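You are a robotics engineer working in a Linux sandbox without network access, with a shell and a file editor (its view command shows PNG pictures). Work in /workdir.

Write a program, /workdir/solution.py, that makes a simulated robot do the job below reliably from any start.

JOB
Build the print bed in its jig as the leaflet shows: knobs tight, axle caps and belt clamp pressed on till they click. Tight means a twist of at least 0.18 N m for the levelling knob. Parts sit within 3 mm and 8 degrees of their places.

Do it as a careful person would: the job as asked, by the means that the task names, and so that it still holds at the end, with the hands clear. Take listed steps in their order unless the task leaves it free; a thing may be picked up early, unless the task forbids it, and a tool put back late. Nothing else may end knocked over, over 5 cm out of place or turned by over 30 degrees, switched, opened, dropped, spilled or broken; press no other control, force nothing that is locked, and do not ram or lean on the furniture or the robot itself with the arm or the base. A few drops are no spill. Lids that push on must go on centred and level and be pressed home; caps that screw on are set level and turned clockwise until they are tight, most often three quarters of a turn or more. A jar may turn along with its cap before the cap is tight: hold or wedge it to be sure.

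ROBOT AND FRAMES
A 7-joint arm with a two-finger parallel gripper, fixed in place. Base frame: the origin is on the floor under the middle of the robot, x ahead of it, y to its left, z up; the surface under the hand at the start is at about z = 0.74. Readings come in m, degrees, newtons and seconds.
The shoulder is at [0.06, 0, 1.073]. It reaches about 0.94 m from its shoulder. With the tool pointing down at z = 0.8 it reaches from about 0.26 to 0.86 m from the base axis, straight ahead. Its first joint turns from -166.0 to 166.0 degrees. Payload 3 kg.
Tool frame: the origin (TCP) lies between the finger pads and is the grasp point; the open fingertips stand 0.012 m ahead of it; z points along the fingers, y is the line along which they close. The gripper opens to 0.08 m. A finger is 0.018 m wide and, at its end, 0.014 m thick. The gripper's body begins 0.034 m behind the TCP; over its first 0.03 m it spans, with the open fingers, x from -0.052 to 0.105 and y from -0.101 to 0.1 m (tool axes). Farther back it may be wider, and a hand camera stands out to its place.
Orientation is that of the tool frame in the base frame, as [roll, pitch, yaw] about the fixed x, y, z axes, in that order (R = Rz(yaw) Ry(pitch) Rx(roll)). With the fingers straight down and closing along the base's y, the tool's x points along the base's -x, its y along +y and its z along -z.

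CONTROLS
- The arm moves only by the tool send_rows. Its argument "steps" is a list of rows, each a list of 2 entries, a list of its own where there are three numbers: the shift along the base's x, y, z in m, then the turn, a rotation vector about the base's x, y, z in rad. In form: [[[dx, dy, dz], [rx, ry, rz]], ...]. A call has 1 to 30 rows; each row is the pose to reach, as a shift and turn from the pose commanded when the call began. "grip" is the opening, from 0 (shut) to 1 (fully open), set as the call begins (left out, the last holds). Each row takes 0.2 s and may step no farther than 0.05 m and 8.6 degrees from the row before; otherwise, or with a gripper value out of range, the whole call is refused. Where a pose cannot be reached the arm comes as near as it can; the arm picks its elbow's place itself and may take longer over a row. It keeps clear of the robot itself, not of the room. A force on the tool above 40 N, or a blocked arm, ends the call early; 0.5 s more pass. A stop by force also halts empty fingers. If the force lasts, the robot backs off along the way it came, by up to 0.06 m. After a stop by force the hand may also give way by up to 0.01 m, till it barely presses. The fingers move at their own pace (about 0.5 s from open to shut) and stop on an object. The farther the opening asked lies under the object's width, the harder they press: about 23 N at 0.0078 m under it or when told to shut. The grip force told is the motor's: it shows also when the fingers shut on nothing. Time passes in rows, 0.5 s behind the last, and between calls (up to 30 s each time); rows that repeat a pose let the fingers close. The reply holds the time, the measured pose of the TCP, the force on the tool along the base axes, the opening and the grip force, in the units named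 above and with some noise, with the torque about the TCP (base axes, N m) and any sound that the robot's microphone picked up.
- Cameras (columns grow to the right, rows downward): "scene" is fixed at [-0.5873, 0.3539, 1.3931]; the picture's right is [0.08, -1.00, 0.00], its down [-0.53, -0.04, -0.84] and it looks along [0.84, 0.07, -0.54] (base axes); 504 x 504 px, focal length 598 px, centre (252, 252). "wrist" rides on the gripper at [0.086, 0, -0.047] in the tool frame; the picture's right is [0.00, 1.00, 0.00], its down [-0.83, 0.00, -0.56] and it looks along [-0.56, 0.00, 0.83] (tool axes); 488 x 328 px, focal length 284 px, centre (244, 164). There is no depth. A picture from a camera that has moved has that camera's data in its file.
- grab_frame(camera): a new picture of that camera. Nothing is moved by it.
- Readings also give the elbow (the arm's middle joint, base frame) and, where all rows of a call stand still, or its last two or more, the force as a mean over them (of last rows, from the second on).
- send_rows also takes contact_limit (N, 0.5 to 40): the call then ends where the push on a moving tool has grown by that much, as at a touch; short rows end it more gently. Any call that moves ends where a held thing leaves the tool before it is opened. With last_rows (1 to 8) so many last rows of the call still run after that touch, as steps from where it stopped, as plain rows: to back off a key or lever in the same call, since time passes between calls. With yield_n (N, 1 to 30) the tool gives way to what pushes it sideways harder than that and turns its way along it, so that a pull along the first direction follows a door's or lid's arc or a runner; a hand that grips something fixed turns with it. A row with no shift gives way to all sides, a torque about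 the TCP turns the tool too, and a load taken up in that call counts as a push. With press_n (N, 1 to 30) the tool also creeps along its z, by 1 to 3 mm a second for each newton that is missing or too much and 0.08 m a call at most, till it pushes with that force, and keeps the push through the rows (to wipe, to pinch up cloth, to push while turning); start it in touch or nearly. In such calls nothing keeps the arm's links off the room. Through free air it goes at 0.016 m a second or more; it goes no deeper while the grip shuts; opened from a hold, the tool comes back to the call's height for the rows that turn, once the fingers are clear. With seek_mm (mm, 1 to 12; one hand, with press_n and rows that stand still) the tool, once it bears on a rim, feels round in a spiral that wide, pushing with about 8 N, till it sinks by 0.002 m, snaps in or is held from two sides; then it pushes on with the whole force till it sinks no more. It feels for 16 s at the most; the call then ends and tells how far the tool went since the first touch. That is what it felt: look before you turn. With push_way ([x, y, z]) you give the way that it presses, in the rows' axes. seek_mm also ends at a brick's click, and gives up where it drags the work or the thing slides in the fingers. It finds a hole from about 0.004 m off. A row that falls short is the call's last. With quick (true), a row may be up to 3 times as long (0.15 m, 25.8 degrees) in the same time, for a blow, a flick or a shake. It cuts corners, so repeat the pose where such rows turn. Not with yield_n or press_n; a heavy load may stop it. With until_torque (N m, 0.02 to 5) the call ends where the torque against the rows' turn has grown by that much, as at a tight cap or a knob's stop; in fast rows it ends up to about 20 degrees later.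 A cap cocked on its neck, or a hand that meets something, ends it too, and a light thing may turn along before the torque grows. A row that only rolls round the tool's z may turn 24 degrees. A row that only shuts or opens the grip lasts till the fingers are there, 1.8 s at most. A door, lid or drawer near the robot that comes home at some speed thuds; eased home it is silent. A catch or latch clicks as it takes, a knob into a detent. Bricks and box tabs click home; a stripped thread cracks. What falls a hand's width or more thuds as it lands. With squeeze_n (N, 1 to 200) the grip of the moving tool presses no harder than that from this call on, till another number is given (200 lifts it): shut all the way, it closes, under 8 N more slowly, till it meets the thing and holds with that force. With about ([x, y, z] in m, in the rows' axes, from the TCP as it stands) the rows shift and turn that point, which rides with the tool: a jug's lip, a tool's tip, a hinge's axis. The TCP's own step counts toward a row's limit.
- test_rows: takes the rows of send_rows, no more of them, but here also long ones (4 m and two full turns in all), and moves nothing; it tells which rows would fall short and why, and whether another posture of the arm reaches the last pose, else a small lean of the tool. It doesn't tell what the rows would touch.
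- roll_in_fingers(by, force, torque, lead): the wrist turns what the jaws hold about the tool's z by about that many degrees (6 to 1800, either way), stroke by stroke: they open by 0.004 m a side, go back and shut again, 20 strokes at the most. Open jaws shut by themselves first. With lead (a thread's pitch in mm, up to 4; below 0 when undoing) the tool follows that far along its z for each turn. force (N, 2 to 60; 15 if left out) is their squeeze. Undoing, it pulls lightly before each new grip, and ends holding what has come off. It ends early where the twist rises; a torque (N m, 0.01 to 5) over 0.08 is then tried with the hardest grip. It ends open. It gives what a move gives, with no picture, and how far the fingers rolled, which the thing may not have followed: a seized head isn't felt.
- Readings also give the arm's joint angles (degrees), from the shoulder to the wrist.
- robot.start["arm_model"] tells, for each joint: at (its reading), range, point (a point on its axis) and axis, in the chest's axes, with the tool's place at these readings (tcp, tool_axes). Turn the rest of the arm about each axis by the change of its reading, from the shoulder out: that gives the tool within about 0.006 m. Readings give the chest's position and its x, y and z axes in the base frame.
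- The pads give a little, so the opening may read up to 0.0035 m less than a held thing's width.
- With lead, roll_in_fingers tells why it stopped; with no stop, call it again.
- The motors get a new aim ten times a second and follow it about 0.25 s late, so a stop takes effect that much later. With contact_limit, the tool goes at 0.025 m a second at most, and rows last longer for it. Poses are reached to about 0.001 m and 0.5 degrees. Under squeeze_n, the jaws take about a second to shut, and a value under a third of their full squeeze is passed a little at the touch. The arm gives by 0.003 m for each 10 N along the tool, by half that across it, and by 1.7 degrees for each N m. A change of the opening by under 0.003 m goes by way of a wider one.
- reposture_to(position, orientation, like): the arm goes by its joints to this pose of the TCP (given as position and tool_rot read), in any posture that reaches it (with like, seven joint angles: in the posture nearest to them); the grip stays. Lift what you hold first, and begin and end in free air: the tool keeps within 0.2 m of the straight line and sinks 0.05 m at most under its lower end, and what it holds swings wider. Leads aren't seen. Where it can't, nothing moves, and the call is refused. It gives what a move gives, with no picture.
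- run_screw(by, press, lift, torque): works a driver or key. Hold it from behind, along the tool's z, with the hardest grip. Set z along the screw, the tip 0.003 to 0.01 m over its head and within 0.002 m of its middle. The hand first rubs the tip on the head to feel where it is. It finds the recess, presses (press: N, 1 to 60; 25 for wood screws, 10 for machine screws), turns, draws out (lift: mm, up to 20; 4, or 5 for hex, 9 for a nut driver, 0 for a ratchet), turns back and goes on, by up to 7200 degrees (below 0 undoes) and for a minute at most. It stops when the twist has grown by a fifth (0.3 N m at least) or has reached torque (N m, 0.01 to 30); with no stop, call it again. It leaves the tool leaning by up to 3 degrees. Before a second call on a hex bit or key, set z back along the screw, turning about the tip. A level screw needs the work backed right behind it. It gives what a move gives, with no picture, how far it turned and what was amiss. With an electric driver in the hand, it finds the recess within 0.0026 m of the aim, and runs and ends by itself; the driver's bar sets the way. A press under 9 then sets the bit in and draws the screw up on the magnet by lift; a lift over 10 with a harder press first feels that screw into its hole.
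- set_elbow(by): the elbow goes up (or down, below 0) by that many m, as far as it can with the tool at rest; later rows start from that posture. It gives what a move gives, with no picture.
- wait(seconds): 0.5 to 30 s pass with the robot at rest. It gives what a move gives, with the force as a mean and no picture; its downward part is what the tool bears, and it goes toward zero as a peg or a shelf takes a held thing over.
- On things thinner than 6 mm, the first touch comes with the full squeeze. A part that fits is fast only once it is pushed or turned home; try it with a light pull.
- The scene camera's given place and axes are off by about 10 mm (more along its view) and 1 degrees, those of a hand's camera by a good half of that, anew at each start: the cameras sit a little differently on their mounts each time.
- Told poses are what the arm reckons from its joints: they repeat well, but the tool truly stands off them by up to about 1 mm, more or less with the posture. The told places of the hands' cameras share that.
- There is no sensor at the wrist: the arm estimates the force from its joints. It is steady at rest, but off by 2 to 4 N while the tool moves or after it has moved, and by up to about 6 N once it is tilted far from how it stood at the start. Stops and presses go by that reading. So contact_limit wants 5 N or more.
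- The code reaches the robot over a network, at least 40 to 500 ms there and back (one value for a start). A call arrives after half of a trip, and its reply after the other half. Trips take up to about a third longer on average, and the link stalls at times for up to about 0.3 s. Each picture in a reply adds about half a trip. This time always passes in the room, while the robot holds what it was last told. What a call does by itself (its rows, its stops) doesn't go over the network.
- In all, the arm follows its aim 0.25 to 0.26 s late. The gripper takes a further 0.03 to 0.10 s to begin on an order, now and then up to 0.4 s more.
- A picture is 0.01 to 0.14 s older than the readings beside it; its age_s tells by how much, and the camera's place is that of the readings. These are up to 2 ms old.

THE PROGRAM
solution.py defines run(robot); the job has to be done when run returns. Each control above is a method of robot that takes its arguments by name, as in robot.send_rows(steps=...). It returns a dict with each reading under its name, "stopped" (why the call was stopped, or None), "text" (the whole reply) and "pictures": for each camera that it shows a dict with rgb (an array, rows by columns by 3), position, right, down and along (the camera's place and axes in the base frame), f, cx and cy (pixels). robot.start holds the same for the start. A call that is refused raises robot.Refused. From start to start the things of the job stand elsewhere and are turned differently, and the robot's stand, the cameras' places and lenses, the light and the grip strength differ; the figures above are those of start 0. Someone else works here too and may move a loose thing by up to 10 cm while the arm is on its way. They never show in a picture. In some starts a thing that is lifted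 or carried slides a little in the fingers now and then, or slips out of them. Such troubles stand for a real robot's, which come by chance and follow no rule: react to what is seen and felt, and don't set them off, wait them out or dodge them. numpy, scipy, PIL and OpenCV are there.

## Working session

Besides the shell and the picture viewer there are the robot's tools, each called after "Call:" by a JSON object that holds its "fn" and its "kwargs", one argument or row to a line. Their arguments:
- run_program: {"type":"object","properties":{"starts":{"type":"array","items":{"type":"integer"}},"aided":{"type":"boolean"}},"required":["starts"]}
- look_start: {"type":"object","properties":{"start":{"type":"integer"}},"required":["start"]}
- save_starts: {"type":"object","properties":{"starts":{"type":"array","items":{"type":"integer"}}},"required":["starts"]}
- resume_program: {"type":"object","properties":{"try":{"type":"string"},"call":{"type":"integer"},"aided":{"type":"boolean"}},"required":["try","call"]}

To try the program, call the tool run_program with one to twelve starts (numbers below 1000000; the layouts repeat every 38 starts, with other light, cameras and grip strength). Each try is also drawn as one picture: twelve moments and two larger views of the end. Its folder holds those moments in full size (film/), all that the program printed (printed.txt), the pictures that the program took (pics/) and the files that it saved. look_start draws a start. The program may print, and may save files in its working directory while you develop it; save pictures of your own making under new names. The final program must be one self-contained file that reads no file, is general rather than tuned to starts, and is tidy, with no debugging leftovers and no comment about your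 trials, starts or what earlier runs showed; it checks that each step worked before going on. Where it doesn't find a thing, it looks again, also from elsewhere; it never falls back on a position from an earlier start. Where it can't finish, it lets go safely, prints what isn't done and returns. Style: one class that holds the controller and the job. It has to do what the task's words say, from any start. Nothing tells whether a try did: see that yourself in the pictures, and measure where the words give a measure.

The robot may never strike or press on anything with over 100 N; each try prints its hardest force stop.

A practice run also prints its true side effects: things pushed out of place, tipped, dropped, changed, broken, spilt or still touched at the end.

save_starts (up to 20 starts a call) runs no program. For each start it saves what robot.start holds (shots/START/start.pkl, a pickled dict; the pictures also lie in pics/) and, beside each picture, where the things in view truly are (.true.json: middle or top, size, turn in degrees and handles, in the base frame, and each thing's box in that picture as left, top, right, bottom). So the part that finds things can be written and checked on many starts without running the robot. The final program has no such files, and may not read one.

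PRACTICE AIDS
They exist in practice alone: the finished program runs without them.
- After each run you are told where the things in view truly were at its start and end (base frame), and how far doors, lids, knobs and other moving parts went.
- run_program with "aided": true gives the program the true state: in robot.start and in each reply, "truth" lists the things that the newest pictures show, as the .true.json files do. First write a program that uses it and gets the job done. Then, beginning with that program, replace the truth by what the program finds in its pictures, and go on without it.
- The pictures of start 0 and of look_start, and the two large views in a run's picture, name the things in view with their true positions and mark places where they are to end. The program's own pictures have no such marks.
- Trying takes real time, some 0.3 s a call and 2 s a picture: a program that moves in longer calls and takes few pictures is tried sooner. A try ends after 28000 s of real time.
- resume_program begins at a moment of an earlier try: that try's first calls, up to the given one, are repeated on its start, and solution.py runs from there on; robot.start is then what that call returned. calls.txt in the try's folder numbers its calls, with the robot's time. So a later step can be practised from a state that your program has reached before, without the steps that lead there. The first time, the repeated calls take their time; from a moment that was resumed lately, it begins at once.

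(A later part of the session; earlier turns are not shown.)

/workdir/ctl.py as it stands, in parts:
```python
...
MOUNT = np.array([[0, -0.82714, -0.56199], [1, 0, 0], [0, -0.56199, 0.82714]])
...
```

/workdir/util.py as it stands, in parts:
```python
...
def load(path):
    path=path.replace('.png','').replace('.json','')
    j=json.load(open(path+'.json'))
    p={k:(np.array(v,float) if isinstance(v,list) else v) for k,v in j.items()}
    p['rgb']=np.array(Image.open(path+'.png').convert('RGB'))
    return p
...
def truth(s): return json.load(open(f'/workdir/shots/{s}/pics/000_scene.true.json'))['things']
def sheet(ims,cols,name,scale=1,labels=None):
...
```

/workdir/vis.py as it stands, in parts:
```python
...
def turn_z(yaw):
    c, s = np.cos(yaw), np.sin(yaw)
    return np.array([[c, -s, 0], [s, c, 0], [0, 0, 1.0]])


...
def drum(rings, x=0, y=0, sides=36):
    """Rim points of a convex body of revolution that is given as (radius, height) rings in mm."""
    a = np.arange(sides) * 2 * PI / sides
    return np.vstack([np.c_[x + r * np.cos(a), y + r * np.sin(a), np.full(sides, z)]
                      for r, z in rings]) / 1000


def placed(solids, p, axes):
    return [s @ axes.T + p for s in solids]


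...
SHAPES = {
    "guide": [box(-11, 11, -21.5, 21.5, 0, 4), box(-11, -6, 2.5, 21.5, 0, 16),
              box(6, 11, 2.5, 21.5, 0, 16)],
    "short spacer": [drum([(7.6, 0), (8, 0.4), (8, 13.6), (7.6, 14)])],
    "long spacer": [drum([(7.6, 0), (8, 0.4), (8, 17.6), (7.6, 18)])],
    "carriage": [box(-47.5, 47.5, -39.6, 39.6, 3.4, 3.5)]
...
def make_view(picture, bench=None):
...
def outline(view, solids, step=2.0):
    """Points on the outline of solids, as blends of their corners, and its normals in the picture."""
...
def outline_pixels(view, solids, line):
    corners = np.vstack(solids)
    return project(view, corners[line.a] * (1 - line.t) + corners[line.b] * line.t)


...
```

```bash
cd /workdir && cat runs/007_start0/log.txt | cut -c1-260 | sed -n 15,175p
```

```text
  #14 picture 6
seen guide [0.01 0.65 0.74] 187.339 1.0
  #15 send_r {'steps': (2, [1.5, -11.6, -40.5]), 'grip': 0.42500000000000004} -> [0.0096, 0.6401, 0.7845] F[0.6, 0.6, 0.3] w0.0339
  #16 send_r {'steps': (7, [0.0, 0.0, -25.0]), 'contact_limit': 10} -> [0.0096, 0.6396, 0.7599] F[0.7, -0.2, 1.5] w0.0339
  #17 send_r {'steps': (3, [0.0, 0.0, 0.0]), 'grip': 0.0} -> [0.0096, 0.6396, 0.7599] F[0.4, 0.0, 1.6] w0.0213 mean force: [0.64, -0.1, 1.54]
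held [-11.85   0.    19.96] 0.021
  #18 picture 7
  #19 send_r {'steps': (4, [0.0, 0.0, 30.0])} -> [0.0091, 0.6397, 0.79] F[0.0, 2.2, -1.9] w0.0213
  #20 picture 8
  #21 send_r {'steps': (20, [0.0, 0.0, 0.0])} -> [0.0094, 0.6395, 0.79] F[-0.8, 0.4, 1.2] w0.0213 mean force: [-0.87, 1.05, 1.27]
  #22 send_r {'steps': (11, [0.0, 0.0, -31.0]), 'contact_limit': 8} -> [0.0094, 0.6396, 0.7595] F[0.6, -1.3, 1.0] w0.0213 stopped in row 11: the force on the tool changed by as much as was asked; the commanded pose now lies on the row's line, as far along as t
  #23 send_r {'steps': (1, [0.0, 0.0, 0.0]), 'grip': 0.3625} -> [0.0094, 0.6396, 0.7594] F[0.3, -1.4, 0.7] w0.0293 mean force: [0.27, -1.4, 0.76]
  #24 send_r {'steps': (4, [0.0, 0.0, 50.0])} -> [0.0095, 0.6394, 0.8096] F[0.5, -0.6, -0.6] w0.0293
  #25 send_r {'steps': (20, [8.0, 0.3, 35.4]), 'grip': 1.0} -> [0.0176, 0.6401, 0.8448] F[0.1, 0.2, -1.1] w0.0796
  #26 send_r {'steps': (10, [2.6, 0.1, -20.0]), 'grip': 1.0} -> [0.0198, 0.6399, 0.8245] F[-0.5, -1.2, -0.3] w0.0796 mean force: [-0.62, -0.82, -0.12]
  #27 picture 9
seen guide [0.02 0.64 0.74] 99.731 0.854
  #28 send_r {'steps': (2, [-13.0, -0.8, -40.5]), 'grip': 0.42500000000000004} -> [0.0076, 0.6388, 0.7845] F[-0.8, 1.5, -0.2] w0.0343
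  #29 send_r {'steps': (7, [0.0, 0.0, -25.0]), 'contact_limit': 10} -> [0.0073, 0.6392, 0.7596] F[1.3, 0.1, 1.3] w0.0343
  #30 send_r {'steps': (3, [0.0, 0.0, 0.0]), 'grip': 0.0} -> [0.0074, 0.6392, 0.7596] F[0.7, -0.1, 1.3] w0.0213 mean force: [0.82, -0.13, 1.41]
held [11.7   0.   19.68] 0.021
  #31 picture 10
  #32 send_r {'steps': (4, [0.0, 0.0, 30.0])} -> [0.007, 0.6386, 0.7898] F[0.9, 0.7, -1.3] w0.0213
  #33 picture 11
  #34 send_r {'steps': (20, [322.5, -103.5, 55.5])} -> [0.33, 0.5357, 0.8454] F[-0.5, 2.0, 0.9] w0.0213
  #35 send_r {'steps': (6, [37.9, -12.2, -33.8])} -> [0.3673, 0.5239, 0.8111] F[-0.6, 0.0, -0.3] w0.0213 mean force: [-0.22, 0.5, -0.43]
  #36 picture 12
before guide [-0.13  0.39 51.5 ]
  #37 send_r {'steps': (16, [0.0, 0.0, -45.0]), 'contact_limit': 8} -> [0.3681, 0.5243, 0.8057] F[0.5, 1.8, 0.6] w0.0213 stopped in row 4: the force on the tool changed by as much as was asked; the commanded pose now lies on the row's line, as far along as the
after guide [ 0.67  0.79 46.1 ] [0.5, 1.8, 0.6] stopped in row 4: the force on the tool changed by as much as was asked; the commanded pose now lies on the row's line, as far along as the tool got
  #38 send_r {'steps': (1, [0.0, 0.0, 0.0]), 'grip': 0.3625} -> [0.3678, 0.5238, 0.8057] F[-0.7, -0.1, -0.5] w0.0293 mean force: [-0.47, 0.48, -0.42]
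  #39 send_r {'steps': (4, [0.0, 0.0, 50.0])} -> [0.3674, 0.5231, 0.8556] F[-0.1, 2.2, -1.0] w0.0293
  #40 picture 13
  #41 send_r {'steps': (12, [-267.1, -75.3, -30.8]), 'grip': 1.0} -> [0.1, 0.4485, 0.8254] F[0.6, 0.6, -0.6] w0.08 mean force: [0.82, 0.71, -0.38]
  #42 picture 14
seen short spacer [0.1  0.45 0.74] 0.0 0.966
  #43 send_r {'steps': (2, [-0.5, 0.4, -45.0]), 'grip': 0.35} -> [0.0997, 0.4484, 0.7802] F[-0.7, 1.1, -1.2] w0.0279
  #44 send_r {'steps': (7, [0.0, 0.0, -25.0]), 'contact_limit': 10} -> [0.0997, 0.4486, 0.7547] F[-0.3, 1.5, 1.1] w0.0279
  #45 send_r {'steps': (3, [0.0, 0.0, 0.0]), 'grip': 0.0} -> [0.0996, 0.4486, 0.7547] F[-0.6, 1.4, 0.4] w0.0151 mean force: [-0.45, 1.34, 0.64]
held [-0.88  0.   14.78] 0.015
  #46 picture 15
  #47 send_r {'steps': (4, [0.0, 0.0, 30.0])} -> [0.0996, 0.448, 0.785] F[-2.2, 1.0, -1.8] w0.0151
  #48 picture 16
  #49 send_r {'steps': (15, [251.5, 59.2, 21.2])} -> [0.3517, 0.5076, 0.8071] F[0.6, 1.6, 2.6] w0.0151 mean force: [0.36, 1.1, 2.14]
  #50 picture 17
before short spacer [ 0.58  0.43 52.4 ]
  #51 send_r {'steps': (14, [0.0, 0.0, -41.0]), 'contact_limit': 8} -> [0.352, 0.5085, 0.8072] F[-0.8, 1.1, 1.3] w0.0151 stopped in row 3: the force on the tool changed by as much as was asked; the commanded pose now lies on the row's line, as far along as the
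after short spacer [ 0.88  1.33 52.5 ] [-0.8, 1.1, 1.3] stopped in row 3: the force on the tool changed by as much as was asked; the commanded pose now lies on the row's line, as far along as the tool got
  #52 send_r {'steps': (1, [0.0, 0.0, 0.0]), 'grip': 0.2875} -> [0.3515, 0.5076, 0.8067] F[0.4, 0.5, -0.6] w0.0231 mean force: [0.14, 0.6, -0.42]
  #53 send_r {'steps': (4, [0.0, 0.0, 50.0])} -> [0.3512, 0.5074, 0.8566] F[-0.1, 0.3, -0.4] w0.0231
  #54 picture 18
  #55 send_r {'steps': (13, [-260.2, -118.4, -31.7]), 'grip': 1.0} -> [0.0908, 0.3896, 0.8252] F[-0.5, 0.6, 0.7] w0.08 mean force: [-0.47, 1.02, 0.17]
  #56 picture 19
seen long spacer [0.09 0.39 0.74] 0.0 0.969
  #57 send_r {'steps': (2, [-0.1, 0.4, -44.0]), 'grip': 0.35} -> [0.0909, 0.3893, 0.7807] F[0.0, 0.6, -0.5] w0.0279
  #58 send_r {'steps': (7, [0.0, 0.0, -25.0]), 'contact_limit': 10} -> [0.0909, 0.3893, 0.7558] F[0.4, 0.8, 0.1] w0.0279
  #59 send_r {'steps': (3, [0.0, 0.0, 0.0]), 'grip': 0.0} -> [0.091, 0.3893, 0.7558] F[0.5, 1.2, 0.0] w0.0151 mean force: [0.56, 1.16, 0.0]
held [-0.07  0.   15.88] 0.015
  #60 picture 20
  #61 send_r {'steps': (4, [0.0, 0.0, 30.0])} -> [0.0909, 0.3897, 0.7862] F[0.3, 0.5, -1.3] w0.0151
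  #62 picture 21
  #63 send_r {'steps': (18, [359.8, 19.5, 21.4])} -> [0.4511, 0.4095, 0.8075] F[-0.7, 2.4, 0.3] w0.0151 mean force: [-0.8, 1.81, -0.12]
  #64 picture 22
before long spacer [ 0.34  0.68 51.7 ]
  #65 send_r {'steps': (16, [0.0, 0.0, -45.0]), 'contact_limit': 8} -> [0.451, 0.4094, 0.7659] F[-1.3, -0.6, 6.8] w0.0151
after long spacer [ 0.24  0.58 10.1 ] [-1.3, -0.6, 6.8] None
  #66 send_r {'steps': (1, [0.0, 0.0, 0.0]), 'grip': 0.2875} -> [0.4508, 0.4093, 0.7658] F[0.5, 0.9, -0.5] w0.0232 mean force: [0.4, 0.89, -0.39]
  #67 send_r {'steps': (4, [0.0, 0.0, 50.0])} -> [0.4506, 0.4094, 0.8124] F[-1.2, 0.7, -0.8] w0.0232
  #68 picture 23
  #69 send_r {'steps': (14, [-246.6, -128.4, 12.5]), 'grip': 1.0} -> [0.2039, 0.2804, 0.8251] F[0.6, 1.7, 0.1] w0.08 mean force: [0.82, 1.72, 0.33]
  #70 picture 24
seen long spacer [0.2  0.28 0.74] 0.0 0.985
  #71 send_r {'steps': (2, [-0.1, 0.0, -44.0]), 'grip': 0.35} -> [0.2048, 0.2811, 0.7816] F[-0.9, 2.6, 0.3] w0.0274
  #72 send_r {'steps': (7, [0.0, 0.0, -25.0]), 'contact_limit': 10} -> [0.2049, 0.281, 0.762] F[0.7, -0.2, -0.2] w0.0274 stopped in row 7: the force on the tool changed by as much as was asked; the commanded pose now lies on the row's line, as far along as the
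  #73 send_r {'steps': (3, [0.0, 0.0, 0.0]), 'grip': 0.0} -> [0.2049, 0.2811, 0.762] F[0.5, -0.2, -0.6] w0.0151 mean force: [0.38, -0.07, -0.46]
held [ 0.5   0.   22.08] 0.015
  #74 picture 25
  #75 send_r {'steps': (4, [0.0, 0.0, 30.0])} -> [0.205, 0.2808, 0.7911] F[-1.3, 1.3, -0.9] w0.0151
  #76 picture 26
  #77 send_r {'steps': (12, [147.3, 29.2, 21.5])} -> [0.3519, 0.3104, 0.8132] F[-0.1, 0.7, 0.3] w0.0151 mean force: [0.5, 0.91, 0.15]
  #78 picture 27
before long spacer [-0.33  0.24 51.2 ]
  #79 send_r {'steps': (16, [0.0, 0.0, -45.0]), 'contact_limit': 8} -> [0.3521, 0.3106, 0.8083] F[-1.5, 0.5, 0.2] w0.0151 stopped in row 4: the force on the tool changed by as much as was asked; the commanded pose now lies on the row's line, as far along as th
after long spacer [-0.13  0.44 46.3 ] [-1.5, 0.5, 0.2] stopped in row 4: the force on the tool changed by as much as was asked; the commanded pose now lies on the row's line, as far along as the tool got
  #80 send_r {'steps': (1, [0.0, 0.0, 0.0]), 'grip': 0.2875} -> [0.3521, 0.3105, 0.8082] F[-1.1, 0.3, -0.6] w0.0232 mean force: [-1.32, 0.6, -0.52]
  #81 send_r {'steps': (4, [0.0, 0.0, 50.0])} -> [0.3521, 0.3104, 0.8583] F[-0.5, 0.2, -2.0] w0.0232
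  #82 picture 28
  #83 send_r {'steps': (8, [-102.1, -89.6, -33.4]), 'grip': 1.0} -> [0.2501, 0.2207, 0.8245] F[0.5, 0.6, 0.4] w0.0796 mean force: [0.64, 1.1, 0.42]
  #84 picture 29
seen long spacer [0.25 0.22 0.74] -0.0 0.954
  #85 send_r {'steps': (2, [0.2, -0.4, -44.0]), 'grip': 0.35} -> [0.2506, 0.22, 0.781] F[0.0, 1.2, 0.2] w0.0282
  #86 send_r {'steps': (7, [0.0, 0.0, -25.0]), 'contact_limit': 10} -> [0.2498, 0.2205, 0.7556] F[-0.6, 0.8, 0.1] w0.0282
  #87 send_r {'steps': (3, [0.0, 0.0, 0.0]), 'grip': 0.0} -> [0.2499, 0.2204, 0.7556] F[-1.2, 0.6, -0.1] w0.0153 mean force: [-0.99, 0.65, -0.08]
held [-0.21  0.   15.68] 0.015
  #88 picture 30
  #89 send_r {'steps': (4, [0.0, 0.0, 30.0])} -> [0.2499, 0.2202, 0.786] F[-1.5, 0.9, -2.8] w0.0153
  #90 picture 31
  #91 send_r {'steps': (13, [2.5, 188.0, 21.2])} -> [0.2523, 0.4079, 0.8069] F[0.3, 0.9, -0.5] w0.0153 mean force: [-0.14, 0.67, -0.74]
  #92 picture 32
before long spacer [-0.37 -0.68 51.3 ]
  #93 send_r {'steps': (16, [0.0, 0.0, -45.0]), 'contact_limit': 8} -> [0.2522, 0.4087, 0.7653] F[-0.3, 0.0, 0.2] w0.0153 stopped in row 16: the force on the tool changed by as much as was asked; the commanded pose now lies on the row's line, as far along as t
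after long spacer [-0.47  0.12  9.7 ] [-0.3, 0.0, 0.2] stopped in row 16: the force on the tool changed by as much as was asked; the commanded pose now lies on the row's line, as far along as the tool got
  #94 send_r {'steps': (1, [0.0, 0.0, 0.0]), 'grip': 0.2875} -> [0.2523, 0.4087, 0.7653] F[0.0, 0.4, -0.2] w0.0232 mean force: [-0.11, 0.37, -0.16]
  #95 send_r {'steps': (4, [0.0, 0.0, 50.0])} -> [0.2526, 0.4085, 0.8159] F[0.6, 0.5, -2.2] w0.0232
  #96 picture 33
  #97 send_r {'steps': (14, [-78.2, 149.3, 94.6]), 'grip': 1.0} -> [0.1747, 0.5582, 0.9099] F[-0.3, 0.7, -0.4] w0.0795 mean force: [-0.66, 0.42, -0.77]
  #98 picture 34
seen carriage [0.17 0.56 0.74] 30.706 0.993
  #99 send_r {'steps': (5, [-0.0, 0.0, -127.5]), 'grip': 0.4} -> [0.1747, 0.5581, 0.7819] F[-0.5, 0.2, -0.5] w0.0321
  #100 send_r {'steps': (7, [0.0, 0.0, -25.0]), 'contact_limit': 10} -> [0.1749, 0.5576, 0.7576] F[-0.3, 0.9, 1.1] w0.0321
  #101 send_r {'steps': (3, [0.0, 0.0, 0.0]), 'grip': 0.0} -> [0.1748, 0.5576, 0.7575] F[-0.7, 0.6, -0.5] w0.0198 mean force: [-0.06, 1.05, 0.62]
held [-0.95  0.   17.67] 0.02
  #102 picture 35
  #103 send_r {'steps': (4, [0.0, 0.0, 30.0])} -> [0.1742, 0.5577, 0.7874] F[-1.0, 0.5, -3.0] w0.0198
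  #104 picture 36
  #105 send_r {'steps': (17, [177.2, -149.9, 21.7])} -> [0.3515, 0.4074, 0.8091] F[-1.2, 0.3, -0.9] w0.0198 mean force: [-1.2, 0.58, -1.63]
  #106 picture 37
before carriage [ 0.36 -0.73 51.51]
  #107 send_r {'steps': (10, [0.0, 0.0, -27.0]), 'contact_limit': 8} -> [0.3508, 0.4076, 0.7985] F[0.1, 0.0, -1.0] w0.0198 stopped in row 7: the force on the tool changed by as much as was asked; the commanded pose now lies on the row's line, as far along as t
after carriage [-0.34 -0.53 40.91] [0.1, 0.0, -1.0] stopped in row 7: the force on the tool changed by as much as was asked; the commanded pose now lies on the row's line, as far along as the tool got
  #108 send_r {'steps': (1, [0.0, 0.0, 0.0]), 'grip': 0.33749999999999997} -> [0.3515, 0.408, 0.7981] F[0.2, 1.2, 0.6] w0.0268 mean force: [-0.19, 1.22, 0.64]
  #109 send_r {'steps': (4, [0.0, 0.0, 50.0])} -> [0.3509, 0.4078, 0.8476] F[1.5, 1.0, -0.6] w0.0268
  #110 picture 38
  #111 send_r {'steps': (15, [62.2, -345.6, -23.6]), 'grip': 1.0} -> [0.4136, 0.0624, 0.8246] F[0.5, 1.4, -0.4] w0.08 mean force: [0.25, 1.67, -0.52]
  #112 picture 39
seen knob [0.41 0.06 0.74] 5.961 0.992
  #113 send_r {'steps': (2, [0.4, 0.2, -46.3]), 'grip': 0.7} -> [0.4145, 0.0624, 0.7771] F[-0.9, 1.1, 0.8] w0.0559
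  #114 send_r {'steps': (6, [-1.1, -0.2, -23.5]), 'contact_limit': 10} -> [0.4126, 0.0626, 0.7543] F[0.0, 0.5, -0.9] w0.0559
  #115 send_r {'steps': (3, [0.0, 0.0, 0.0]), 'grip': 0.0} -> [0.4126, 0.0626, 0.7542] F[-0.3, 0.2, -0.6] w0.0426 mean force: [-0.19, 0.3, -0.56]
held [-0.62  0.   14.38] 0.043
  #116 picture 40
  #117 send_r {'steps': (4, [0.0, 0.0, 30.0])} -> [0.4127, 0.0623, 0.7836] F[-0.9, -0.6, -1.4] w0.0426
  #118 picture 41
  #119 send_r {'steps': (15, [-61.9, 247.2, 22.2])} -> [0.351, 0.309, 0.8067] F[0.1, 1.0, -1.0] w0.0426 mean force: [0.19, 1.17, -1.12]
  #120 picture 42
before knob [-0.44 -0.37 52.4 ]
  #121 send_r {'steps': (8, [0.0, 0.0, -23.5]), 'contact_limit': 8} -> [0.3513, 0.3093, 0.7906] F[-0.6, 1.4, 2.2] w0.0426 stopped in row 7: the force on the tool changed by as much as was asked; the commanded pose now lies on the row's line, as far along as th
after knob [-0.14 -0.07 36.3 ] [-0.6, 1.4, 2.2] stopped in row 7: the force on the tool changed by as much as was asked; the commanded pose now lies on the row's line, as far along as the tool got
real 196.869
```

View /workdir/runs/007_start0/film.png

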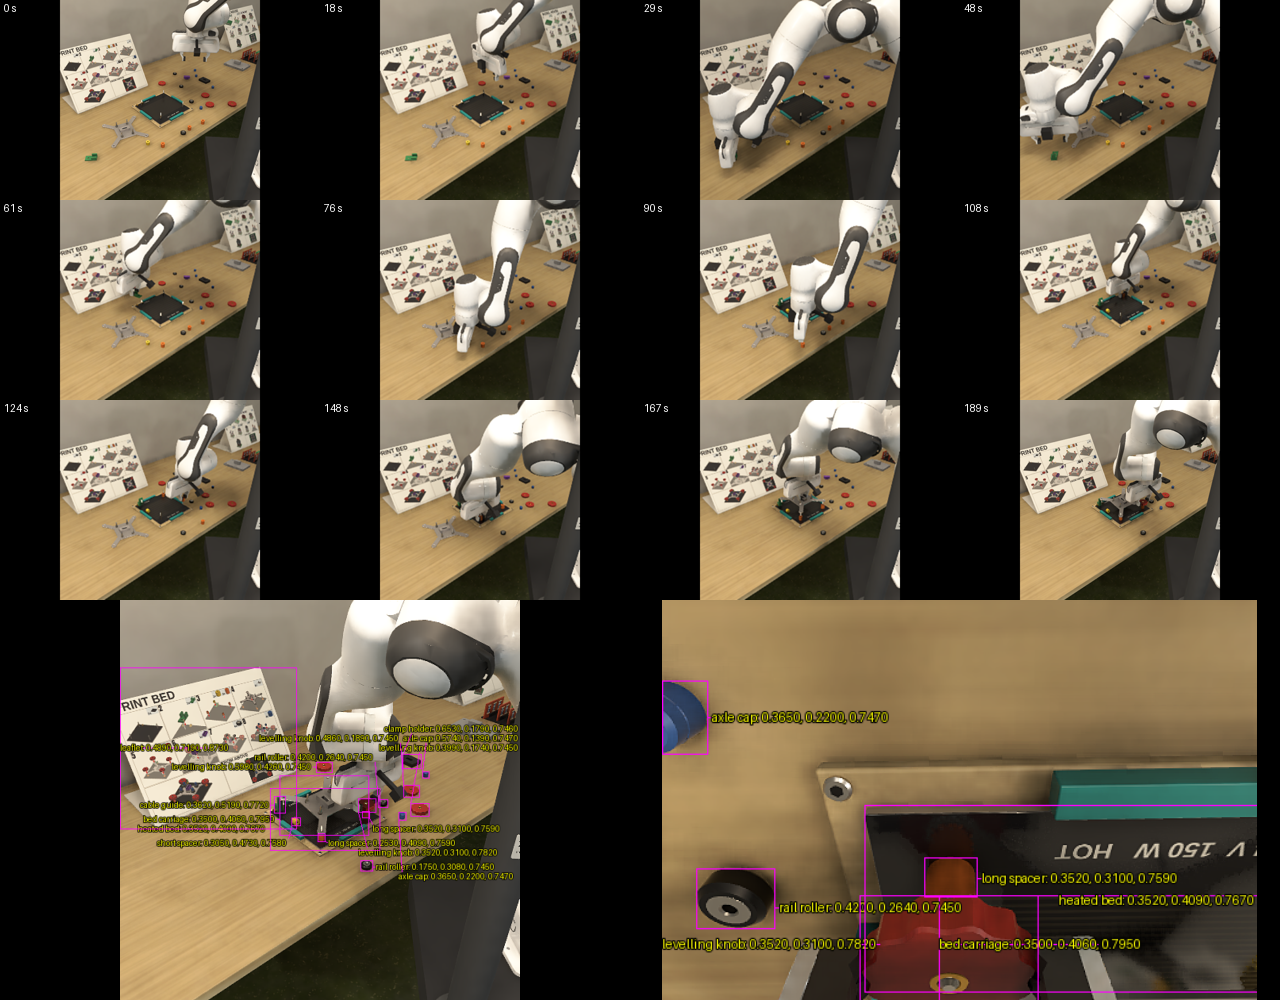

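```bash
cd /workdir && cat > t10.py <<'E'
from util import *
D=pickle.load(open('runs/007_start0/pics.pkl','rb'))
P=D['pics']
idx=[6,8,9,11,12,13,16,17,22,26,27,28]
sheet([P[i]['pic']['rgb'] for i in idx],3,'a',1,idx)
idx=[34,35,36,37,38,39,41,42]
sheet([P[i]['pic']['rgb'] for i in idx],3,'b',1,idx)
E
python t10.py; grep -A16 -- "--- 72 " runs/007_start0/full.txt
```

```text
--- 72 send_rows {'steps': (7, [0.0, 0.0, -25.0]), 'contact_limit': 10}
time_s: 116.9
position: [0.2049, 0.281, 0.762]
tool_rot: [179.8, 0.1, -117.4]
ft_force: [0.7, -0.2, -0.2]
ft_torque: [0.05, 0.08, 0.05]
gripper_width: 0.0274
grasp_force: 0.1
joint angles: [60.5, 15.4, -1.4, 167.1, -12.9, -2.5, 9.5]
elbow: [0.1421, 0.141, 1.356]
joints allow a turn about the tool's z of: [170.0, -260.0]
chest position: [0.0, -0.0002, 1.0728]
chest axes: [[1.0, 0.0, 0.0], [0.0, 1.0, 0.0001], [0.0, -0.0001, 1.0]]
stopped in row 7: the force on the tool changed by as much as was asked; the commanded pose now lies on the row's line, as far along as the tool got
--- 73 send_rows {'steps': (3, [0.0, 0.0, 0.0]), 'grip': 0.0}
time_s: 118.4
position: [0.2049, 0.2811, 0.762]
```

View /workdir/v/a.png

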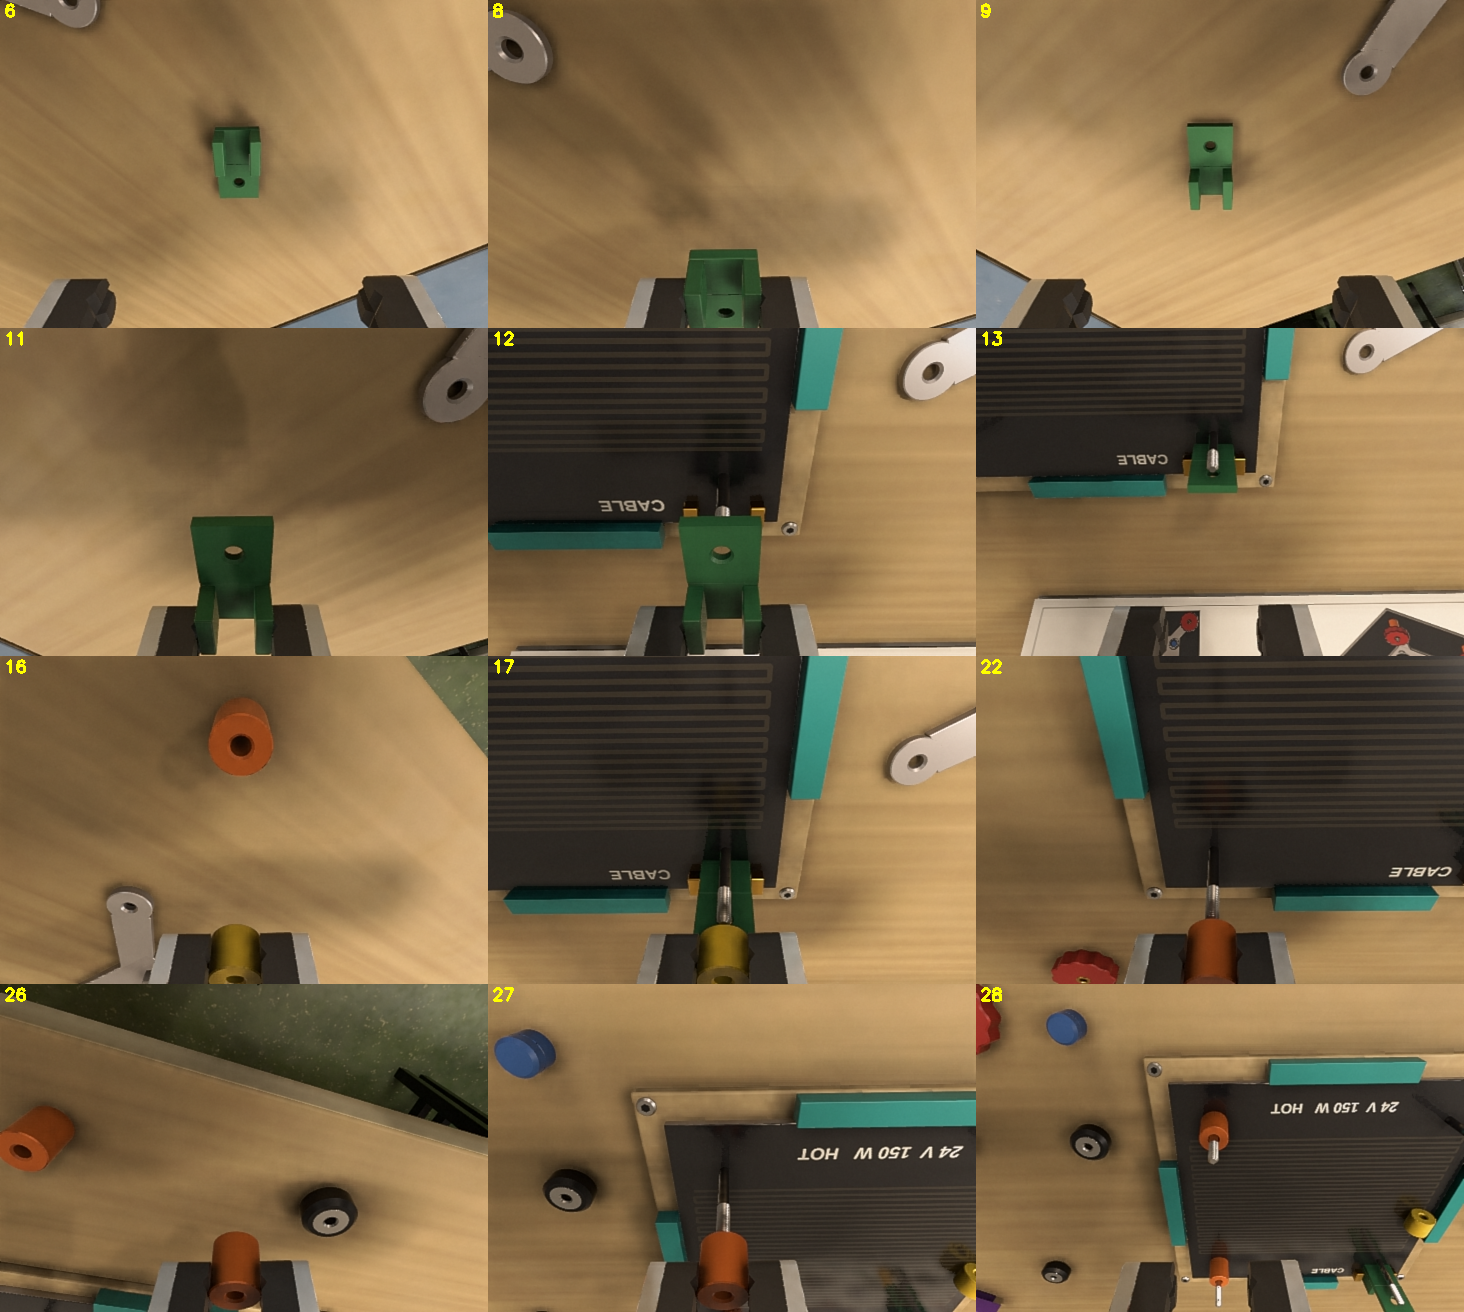

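View /workdir/v/b.png

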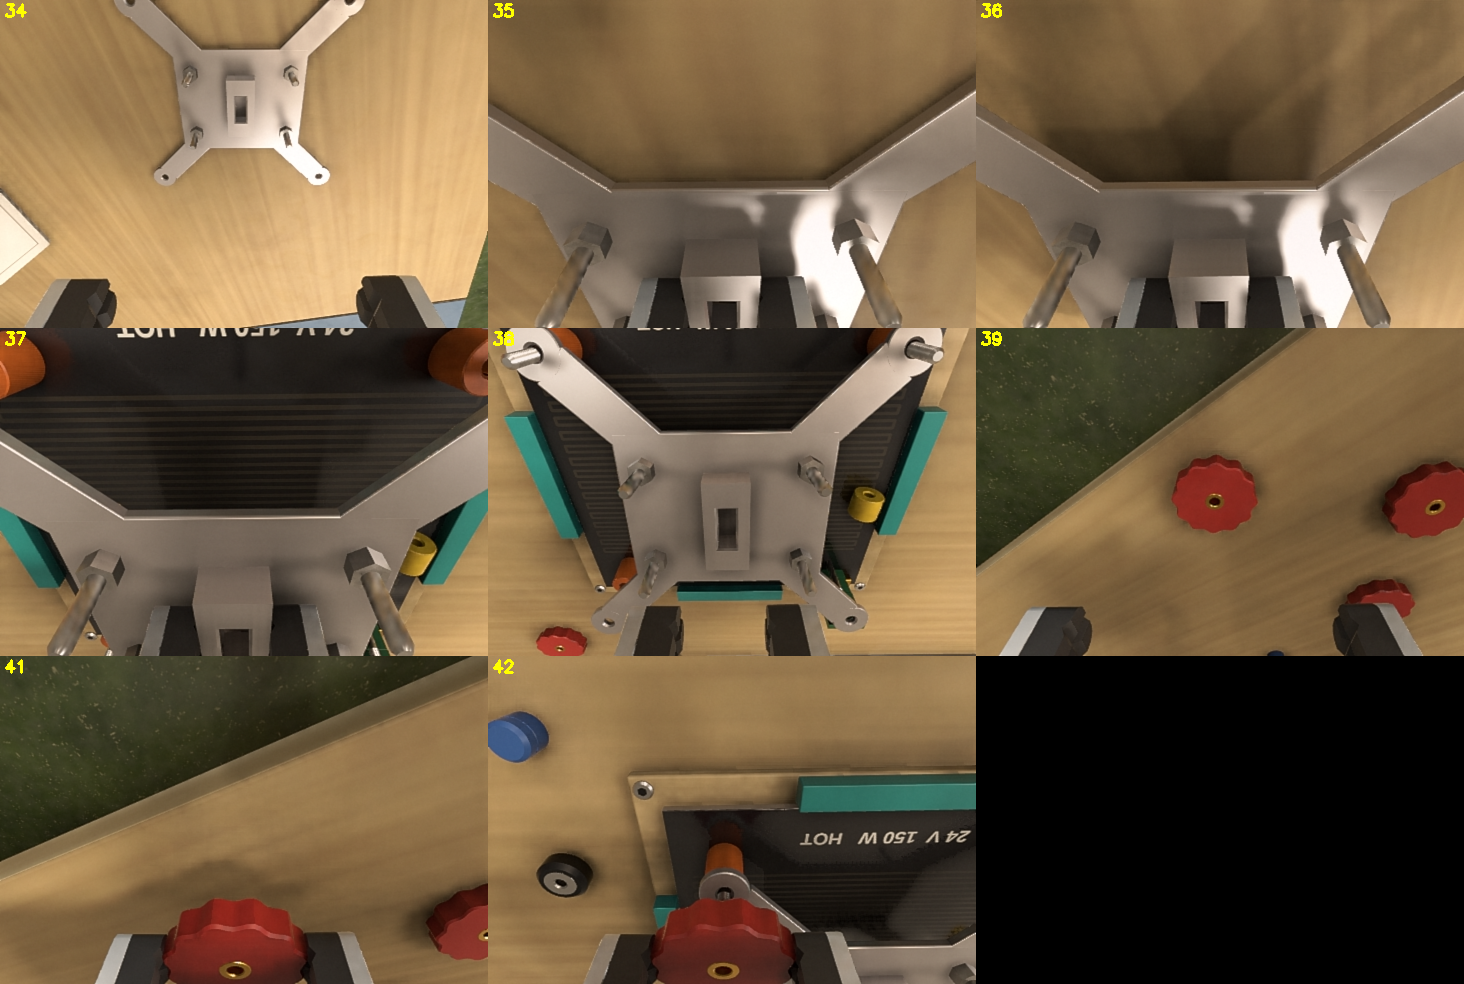

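```bash
cd /workdir && cat > devutil.py <<'E'
from util import *
import importlib, sys
src=open('/workdir/vis.py').read()+open('/workdir/ctl.py').read()
exec(src, globals())
np.set_printoptions(suppress=True, precision=2, linewidth=200)
def log(*a): print(*a)
def loadrun(name):
    D=pickle.load(open(f'/workdir/runs/{name}/pics.pkl','rb')); B=SimpleNamespace(**D['b'])
    def V(i):
        e=D['pics'][i]; v=make_view(e['pic'],B.bench)
        v.tcp=np.array(e['state']['position'],float); v.tool=v.axes@MOUNT.T
        v.pos=v.tcp+v.tool@B.eye[0]; v.axes=v.tool@B.eye[1]; v.width=e['state']['gripper_width']; v.n=e['n']
        return v
    return B,V,D
def draw(v,solids,S=4,box_=None,img=None,col=(0,255,255)):
    im=cv2.resize(v.rgb.astype(np.uint8),None,fx=S,fy=S,interpolation=cv2.INTER_CUBIC) if img is None else img
    if solids:
        l=outline(v,solids,1.5); px=outline_pixels(v,solids,l)
        for u in px: cv2.circle(im,tuple(np.round((u+.5)*S-.5).astype(int)),1,col,-1)
    if box_: x0,y0,x1,y1=box_; im=im[y0*S:y1*S,x0*S:x1*S]
    return im
E
cat > t10.py <<'E'
from devutil import *
B,V,D=loadrun('007_start0')
print(B.eye,B.jig,B.level)
def onjig(x,y,z): return B.jig.p+turn_z(B.jig.yaw)@np.array([x,y,z])/1000
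ims=[]
v=V(12); p=v.tcp+v.tool@np.array([11.7,0,19.68])/1000; ax=turn_z(B.jig.yaw)
im=draw(v,placed(SHAPES['guide'],p,ax),5); im=draw(v,placed([drum([(3,4)],0,-10.5)],p,ax),5,img=im,col=(255,0,0))
stud=lambda x,y:placed([drum([(2.5,10),(2.5,46),(1.5,47.5)],x,y)],B.jig.p,ax)
ims.append(draw(v,stud(-70,70),5,(185,135,285,328),im,(255,0,255)))
v=V(13); ims.append(draw(v,stud(-70,70),5,(185,35,285,228),None,(255,0,255)))
v=V(22); p=v.tcp+v.tool@np.array([-.07,0,15.88])/1000
im=draw(v,placed(SHAPES['long spacer'],p,ax),5); ims.append(draw(v,stud(70,70),5,(185,135,285,328),im,(255,0,255)))
sheet(ims,3,'a')
E
python t10.py
```

```text
(array([ 0.08,  0.  , -0.04]), array([[-0.01, -0.83, -0.56],
       [ 1.  , -0.01, -0.  ],
       [-0.  , -0.56,  0.83]])) namespace(kind='jig', p=array([0.35, 0.41, 0.74]), yaw=np.float64(-0.7847214515007516)) 0.7399198752105169
```

View /workdir/v/a.png

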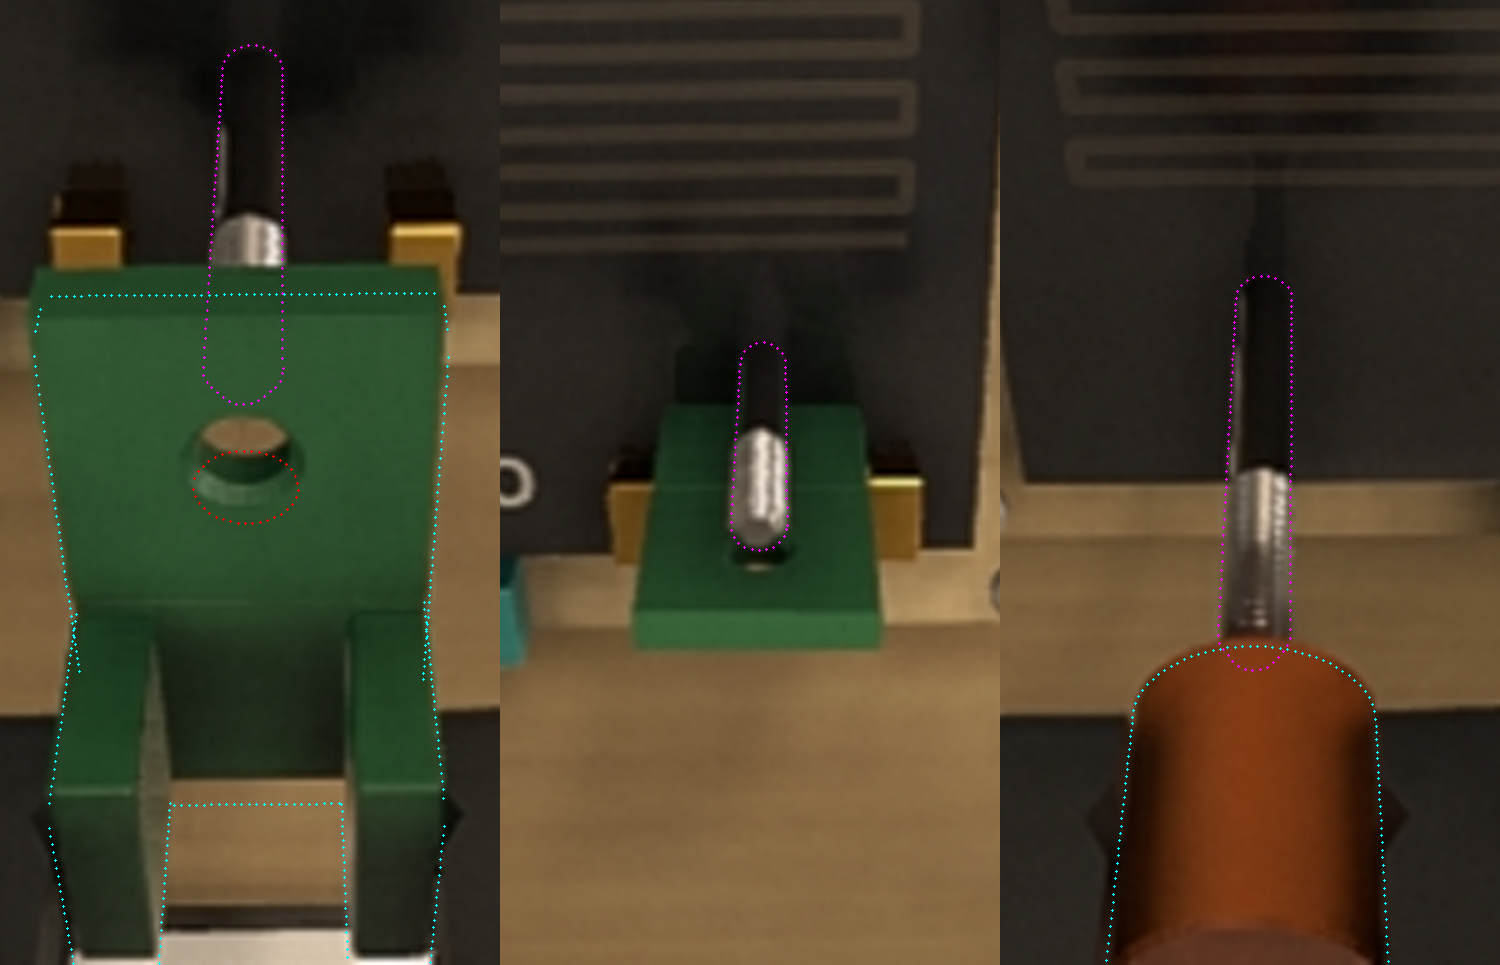

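```bash
cd /workdir && cat t8.py; cat t9.py | head -60; python -c "
from util import *
for t in truth(0): print(t)
" | cut -c1-200 | head -5; cat runs/007_start0/calls.txt | head -5;  cat runs/007_start0/printed.txt
```

```text
from util import *
from vis import *
import sys,time
np.set_printoptions(suppress=True,precision=2,linewidth=200)
MOUNT=np.array([[0,-.82714,-.56199],[1,0,0],[0,-.56199,.82714]])
def setcam(v,c):
    v.axes=v.tool@MOUNT@turn(c[3:6]); v.pos=v.tcp+v.tool@(np.array([.086,0,-.047])+c[:3])
def prep(name):
    L=pickle.load(open(f'runs/{name}/log.pkl','rb')); tr=None
    if name[2]=='5': jig=(.352,.41,np.pi/4)
    else: jig=L['jig'];L=L['log']
    views=[];bench=None
    for l in L:
        v=make_view(l['pic'],bench); bench=v.bench; v.tool=v.axes@MOUNT.T; v.tcp=np.array(l['pos']); v.tag=l['tag']; views.append(v)
        v.seen[245:,:175]=False; v.seen[245:,313:]=False
    B=[v for v in views if v.tag=='bed']
    def model(x):
        for v in B: setcam(v,x[4:])
        return placed(JIG_BARS,x[:3],turn_z(x[3]))
    x,fit,sh=fit_outline(B,'jig',model,[jig[0],jig[1],.74,jig[2]-PI/2]+[0]*6,[25,16,10,6,3,2],fine=False)
    print(name,x*1000,fit,sh)
    for v in views: setcam(v,x[4:])
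    return views,x
if __name__=='__main__':
  for name in ['005_start0','006_start1','006_start26','006_start29']:
    views,x=prep(name); s=int(name.split('start')[1]); T=truth(s)
    for i,v in enumerate(views):
        if v.tag in('bed',): continue
        if v.tag=='leaf':
            t=time.time(); sc,p,yaw=best_match(v,colour_mask(v,'carriage'),x[:3]+turn_z(x[3])@[0,.25,0],.15,.003,leaflet_template,.24,x[3]+np.arange(-20,21,1)*DEG)
            print('leaf',sc,(p-x[:3])@turn_z(x[3])*1000,(yaw-x[3])/DEG,time.time()-t)
        out=[]
        for k in SHAPES:
            for p in spot_parts(v,k,x[2]):
                r=refine(v,p); e=min(T,key=lambda t:np.linalg.norm(r.p[:2]-t['centre'][:2])); d=(r.p[:2]-e['centre'][:2])*1000
                out.append(f"{k[:5]} o{p.overlap:.2f} f{r.fit:.2f} "+(f"({d[0]:.1f},{d[1]:.1f})" if np.linalg.norm(d)<10 else f'@{r.p[0]:.3f},{r.p[1]:.3f}')+(f" y{wrap(r.yaw/DEG-e['yaw'],SYMMETRY[k]/DEG):.1f}" if k in('guide','carriage') else ''))
        if s in (0,29): print(i,' | '.join(out))
from t8 import *
views,x=prep('005_start0')
# carriage top face
V=views[13:20]
def car(y):
    a,b,w,r,t=y[3:8]*1000
    B=[box(-a,a,-b,b,t-.01,t)]+[box(40,99,-w,w,t-.01,t)@turn_z(PI/4+k*PI/2).T for k in range(4)]+[drum([(r,t)],70*i,70*j) for i,j in CORNERS]
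    return placed(B,np.r_[y[:2],x[2]],turn_z(y[2]))
y,f,s=fit_outline(V,'carriage',car,[.174,.558,-149*DEG,.048,.04,.009,.01,.004],[6,3]);print(y*1000,f)
V=views[31:36]
def cl(y):
    w,l,a,b=y[3:7]*1000
    return placed([box(-w,w,-l,l,a,b)],np.r_[y[:2],x[2]],turn_z(y[2]))
y,f,s=fit_outline(V,'clamp',cl,[.668,.283,.05,.009,.018,.009,.021],[6,3]);print(y*1000,f)
V=views[28:31]
def ro(y):
    r0,r1,a,b,h=y[2:7]*1000
    return placed([drum([(r0,0),(r1,a),(r1,b),(r0,h)])],np.r_[y[:2],x[2]],np.eye(3))
y,f,s=fit_outline(V,'roller',ro,[.42,.264,.0097,.012,.0025,.0085,.011],[4,3],spread=np.array([1,1,.001,.001,.001,.001,.0005]));print(y*1000,f)
ims=[]
for i,c in((29,[.399,.174,.75]),(30,[.399,.174,.75]),(29,[.42,.264,.751])):
    P=grid(.026,.0001)+c; ims.append(np.dstack([sample(views[i],views[i].rgb[...,k],P) for k in range(3)]).astype(np.uint8))
sheet(ims,3,'a')
# leaflet
p=start(0)['pictures']['scene']
A=hit(p,45,286,.74);B=hit(p,222,215,.74);print(np.linalg.norm(A-B))
e=(B-A)/np.linalg.norm(B-A); d=ray(p,176.3,84.3); t=((B-p['position'])@e)/(d@e); T=p['position']+d*t-B; print(T,np.linalg.norm(T),np.degrees(np.arctan2(np.hypot(*T[:2]),T[2])))
for name in ['006_start1','006_start29']:
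    views,x=prep(name); v=views[5]
    sc,p,yaw=best_match(v,colour_mask(v,'carriage'),x[:3]+turn_z(x[3])@[0,.25,0],.15,.003,leaflet_template,.24,x[3]+np.arange(-20,21,1)*DEG)
    def lf(y): return placed([box(-y[3]*1000,y[3]*1000,0,.01,0,300)@turn([-y[4],0,0]).T],np.r_[y[:2],x[2]],turn_z(y[2]))
    y,f,s=fit_outline([v],'carriage',lf,[p[0],p[1],yaw,.21,.5],[12,8,4,2],fine=False);print(p,y*1000,np.degrees(y[4]),f)
{'name': 'cable guide', 'centre': [0.008, 0.651, 0.748], 'size': [0.022, 0.043, 0.016], 'yaw': -173.0, 'tilt': 0, 'foot_top_z': [0.74, 0.756], 'box': [62, 386, 95, 406]}
{'name': 'long spacer', 'centre': [0.25, 0.221, 0.749], 'size': [0.016, 0.016, 0.018], 'yaw': 15.0, 'tilt': 0, 'foot_top_z': [0.74, 0.758], 'box': [355, 301, 365, 314]}
{'name': 'long spacer', 'centre': [0.091, 0.389, 0.749], 'size': [0.016, 0.016, 0.018], 'yaw': 160.0, 'tilt': 0, 'foot_top_z': [0.74, 0.758], 'box': [254, 358, 264, 373]}
{'name': 'long spacer', 'centre': [0.204, 0.281, 0.749], 'size': [0.016, 0.016, 0.018], 'yaw': 150.0, 'tilt': 0, 'foot_top_z': [0.74, 0.758], 'box': [321, 316, 331, 329]}
{'name': 'short spacer', 'centre': [0.101, 0.449, 0.747], 'size': [0.016, 0.016, 0.014], 'yaw': 71.0, 'tilt': 0, 'foot_top_z': [0.74, 0.754], 'box': [216, 353, 227, 367]}
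1 2.5 s send_rows
2 2.7 s grab_frame
3 6.4 s send_rows
4 6.6 s grab_frame
5 10.2 s send_rows
```

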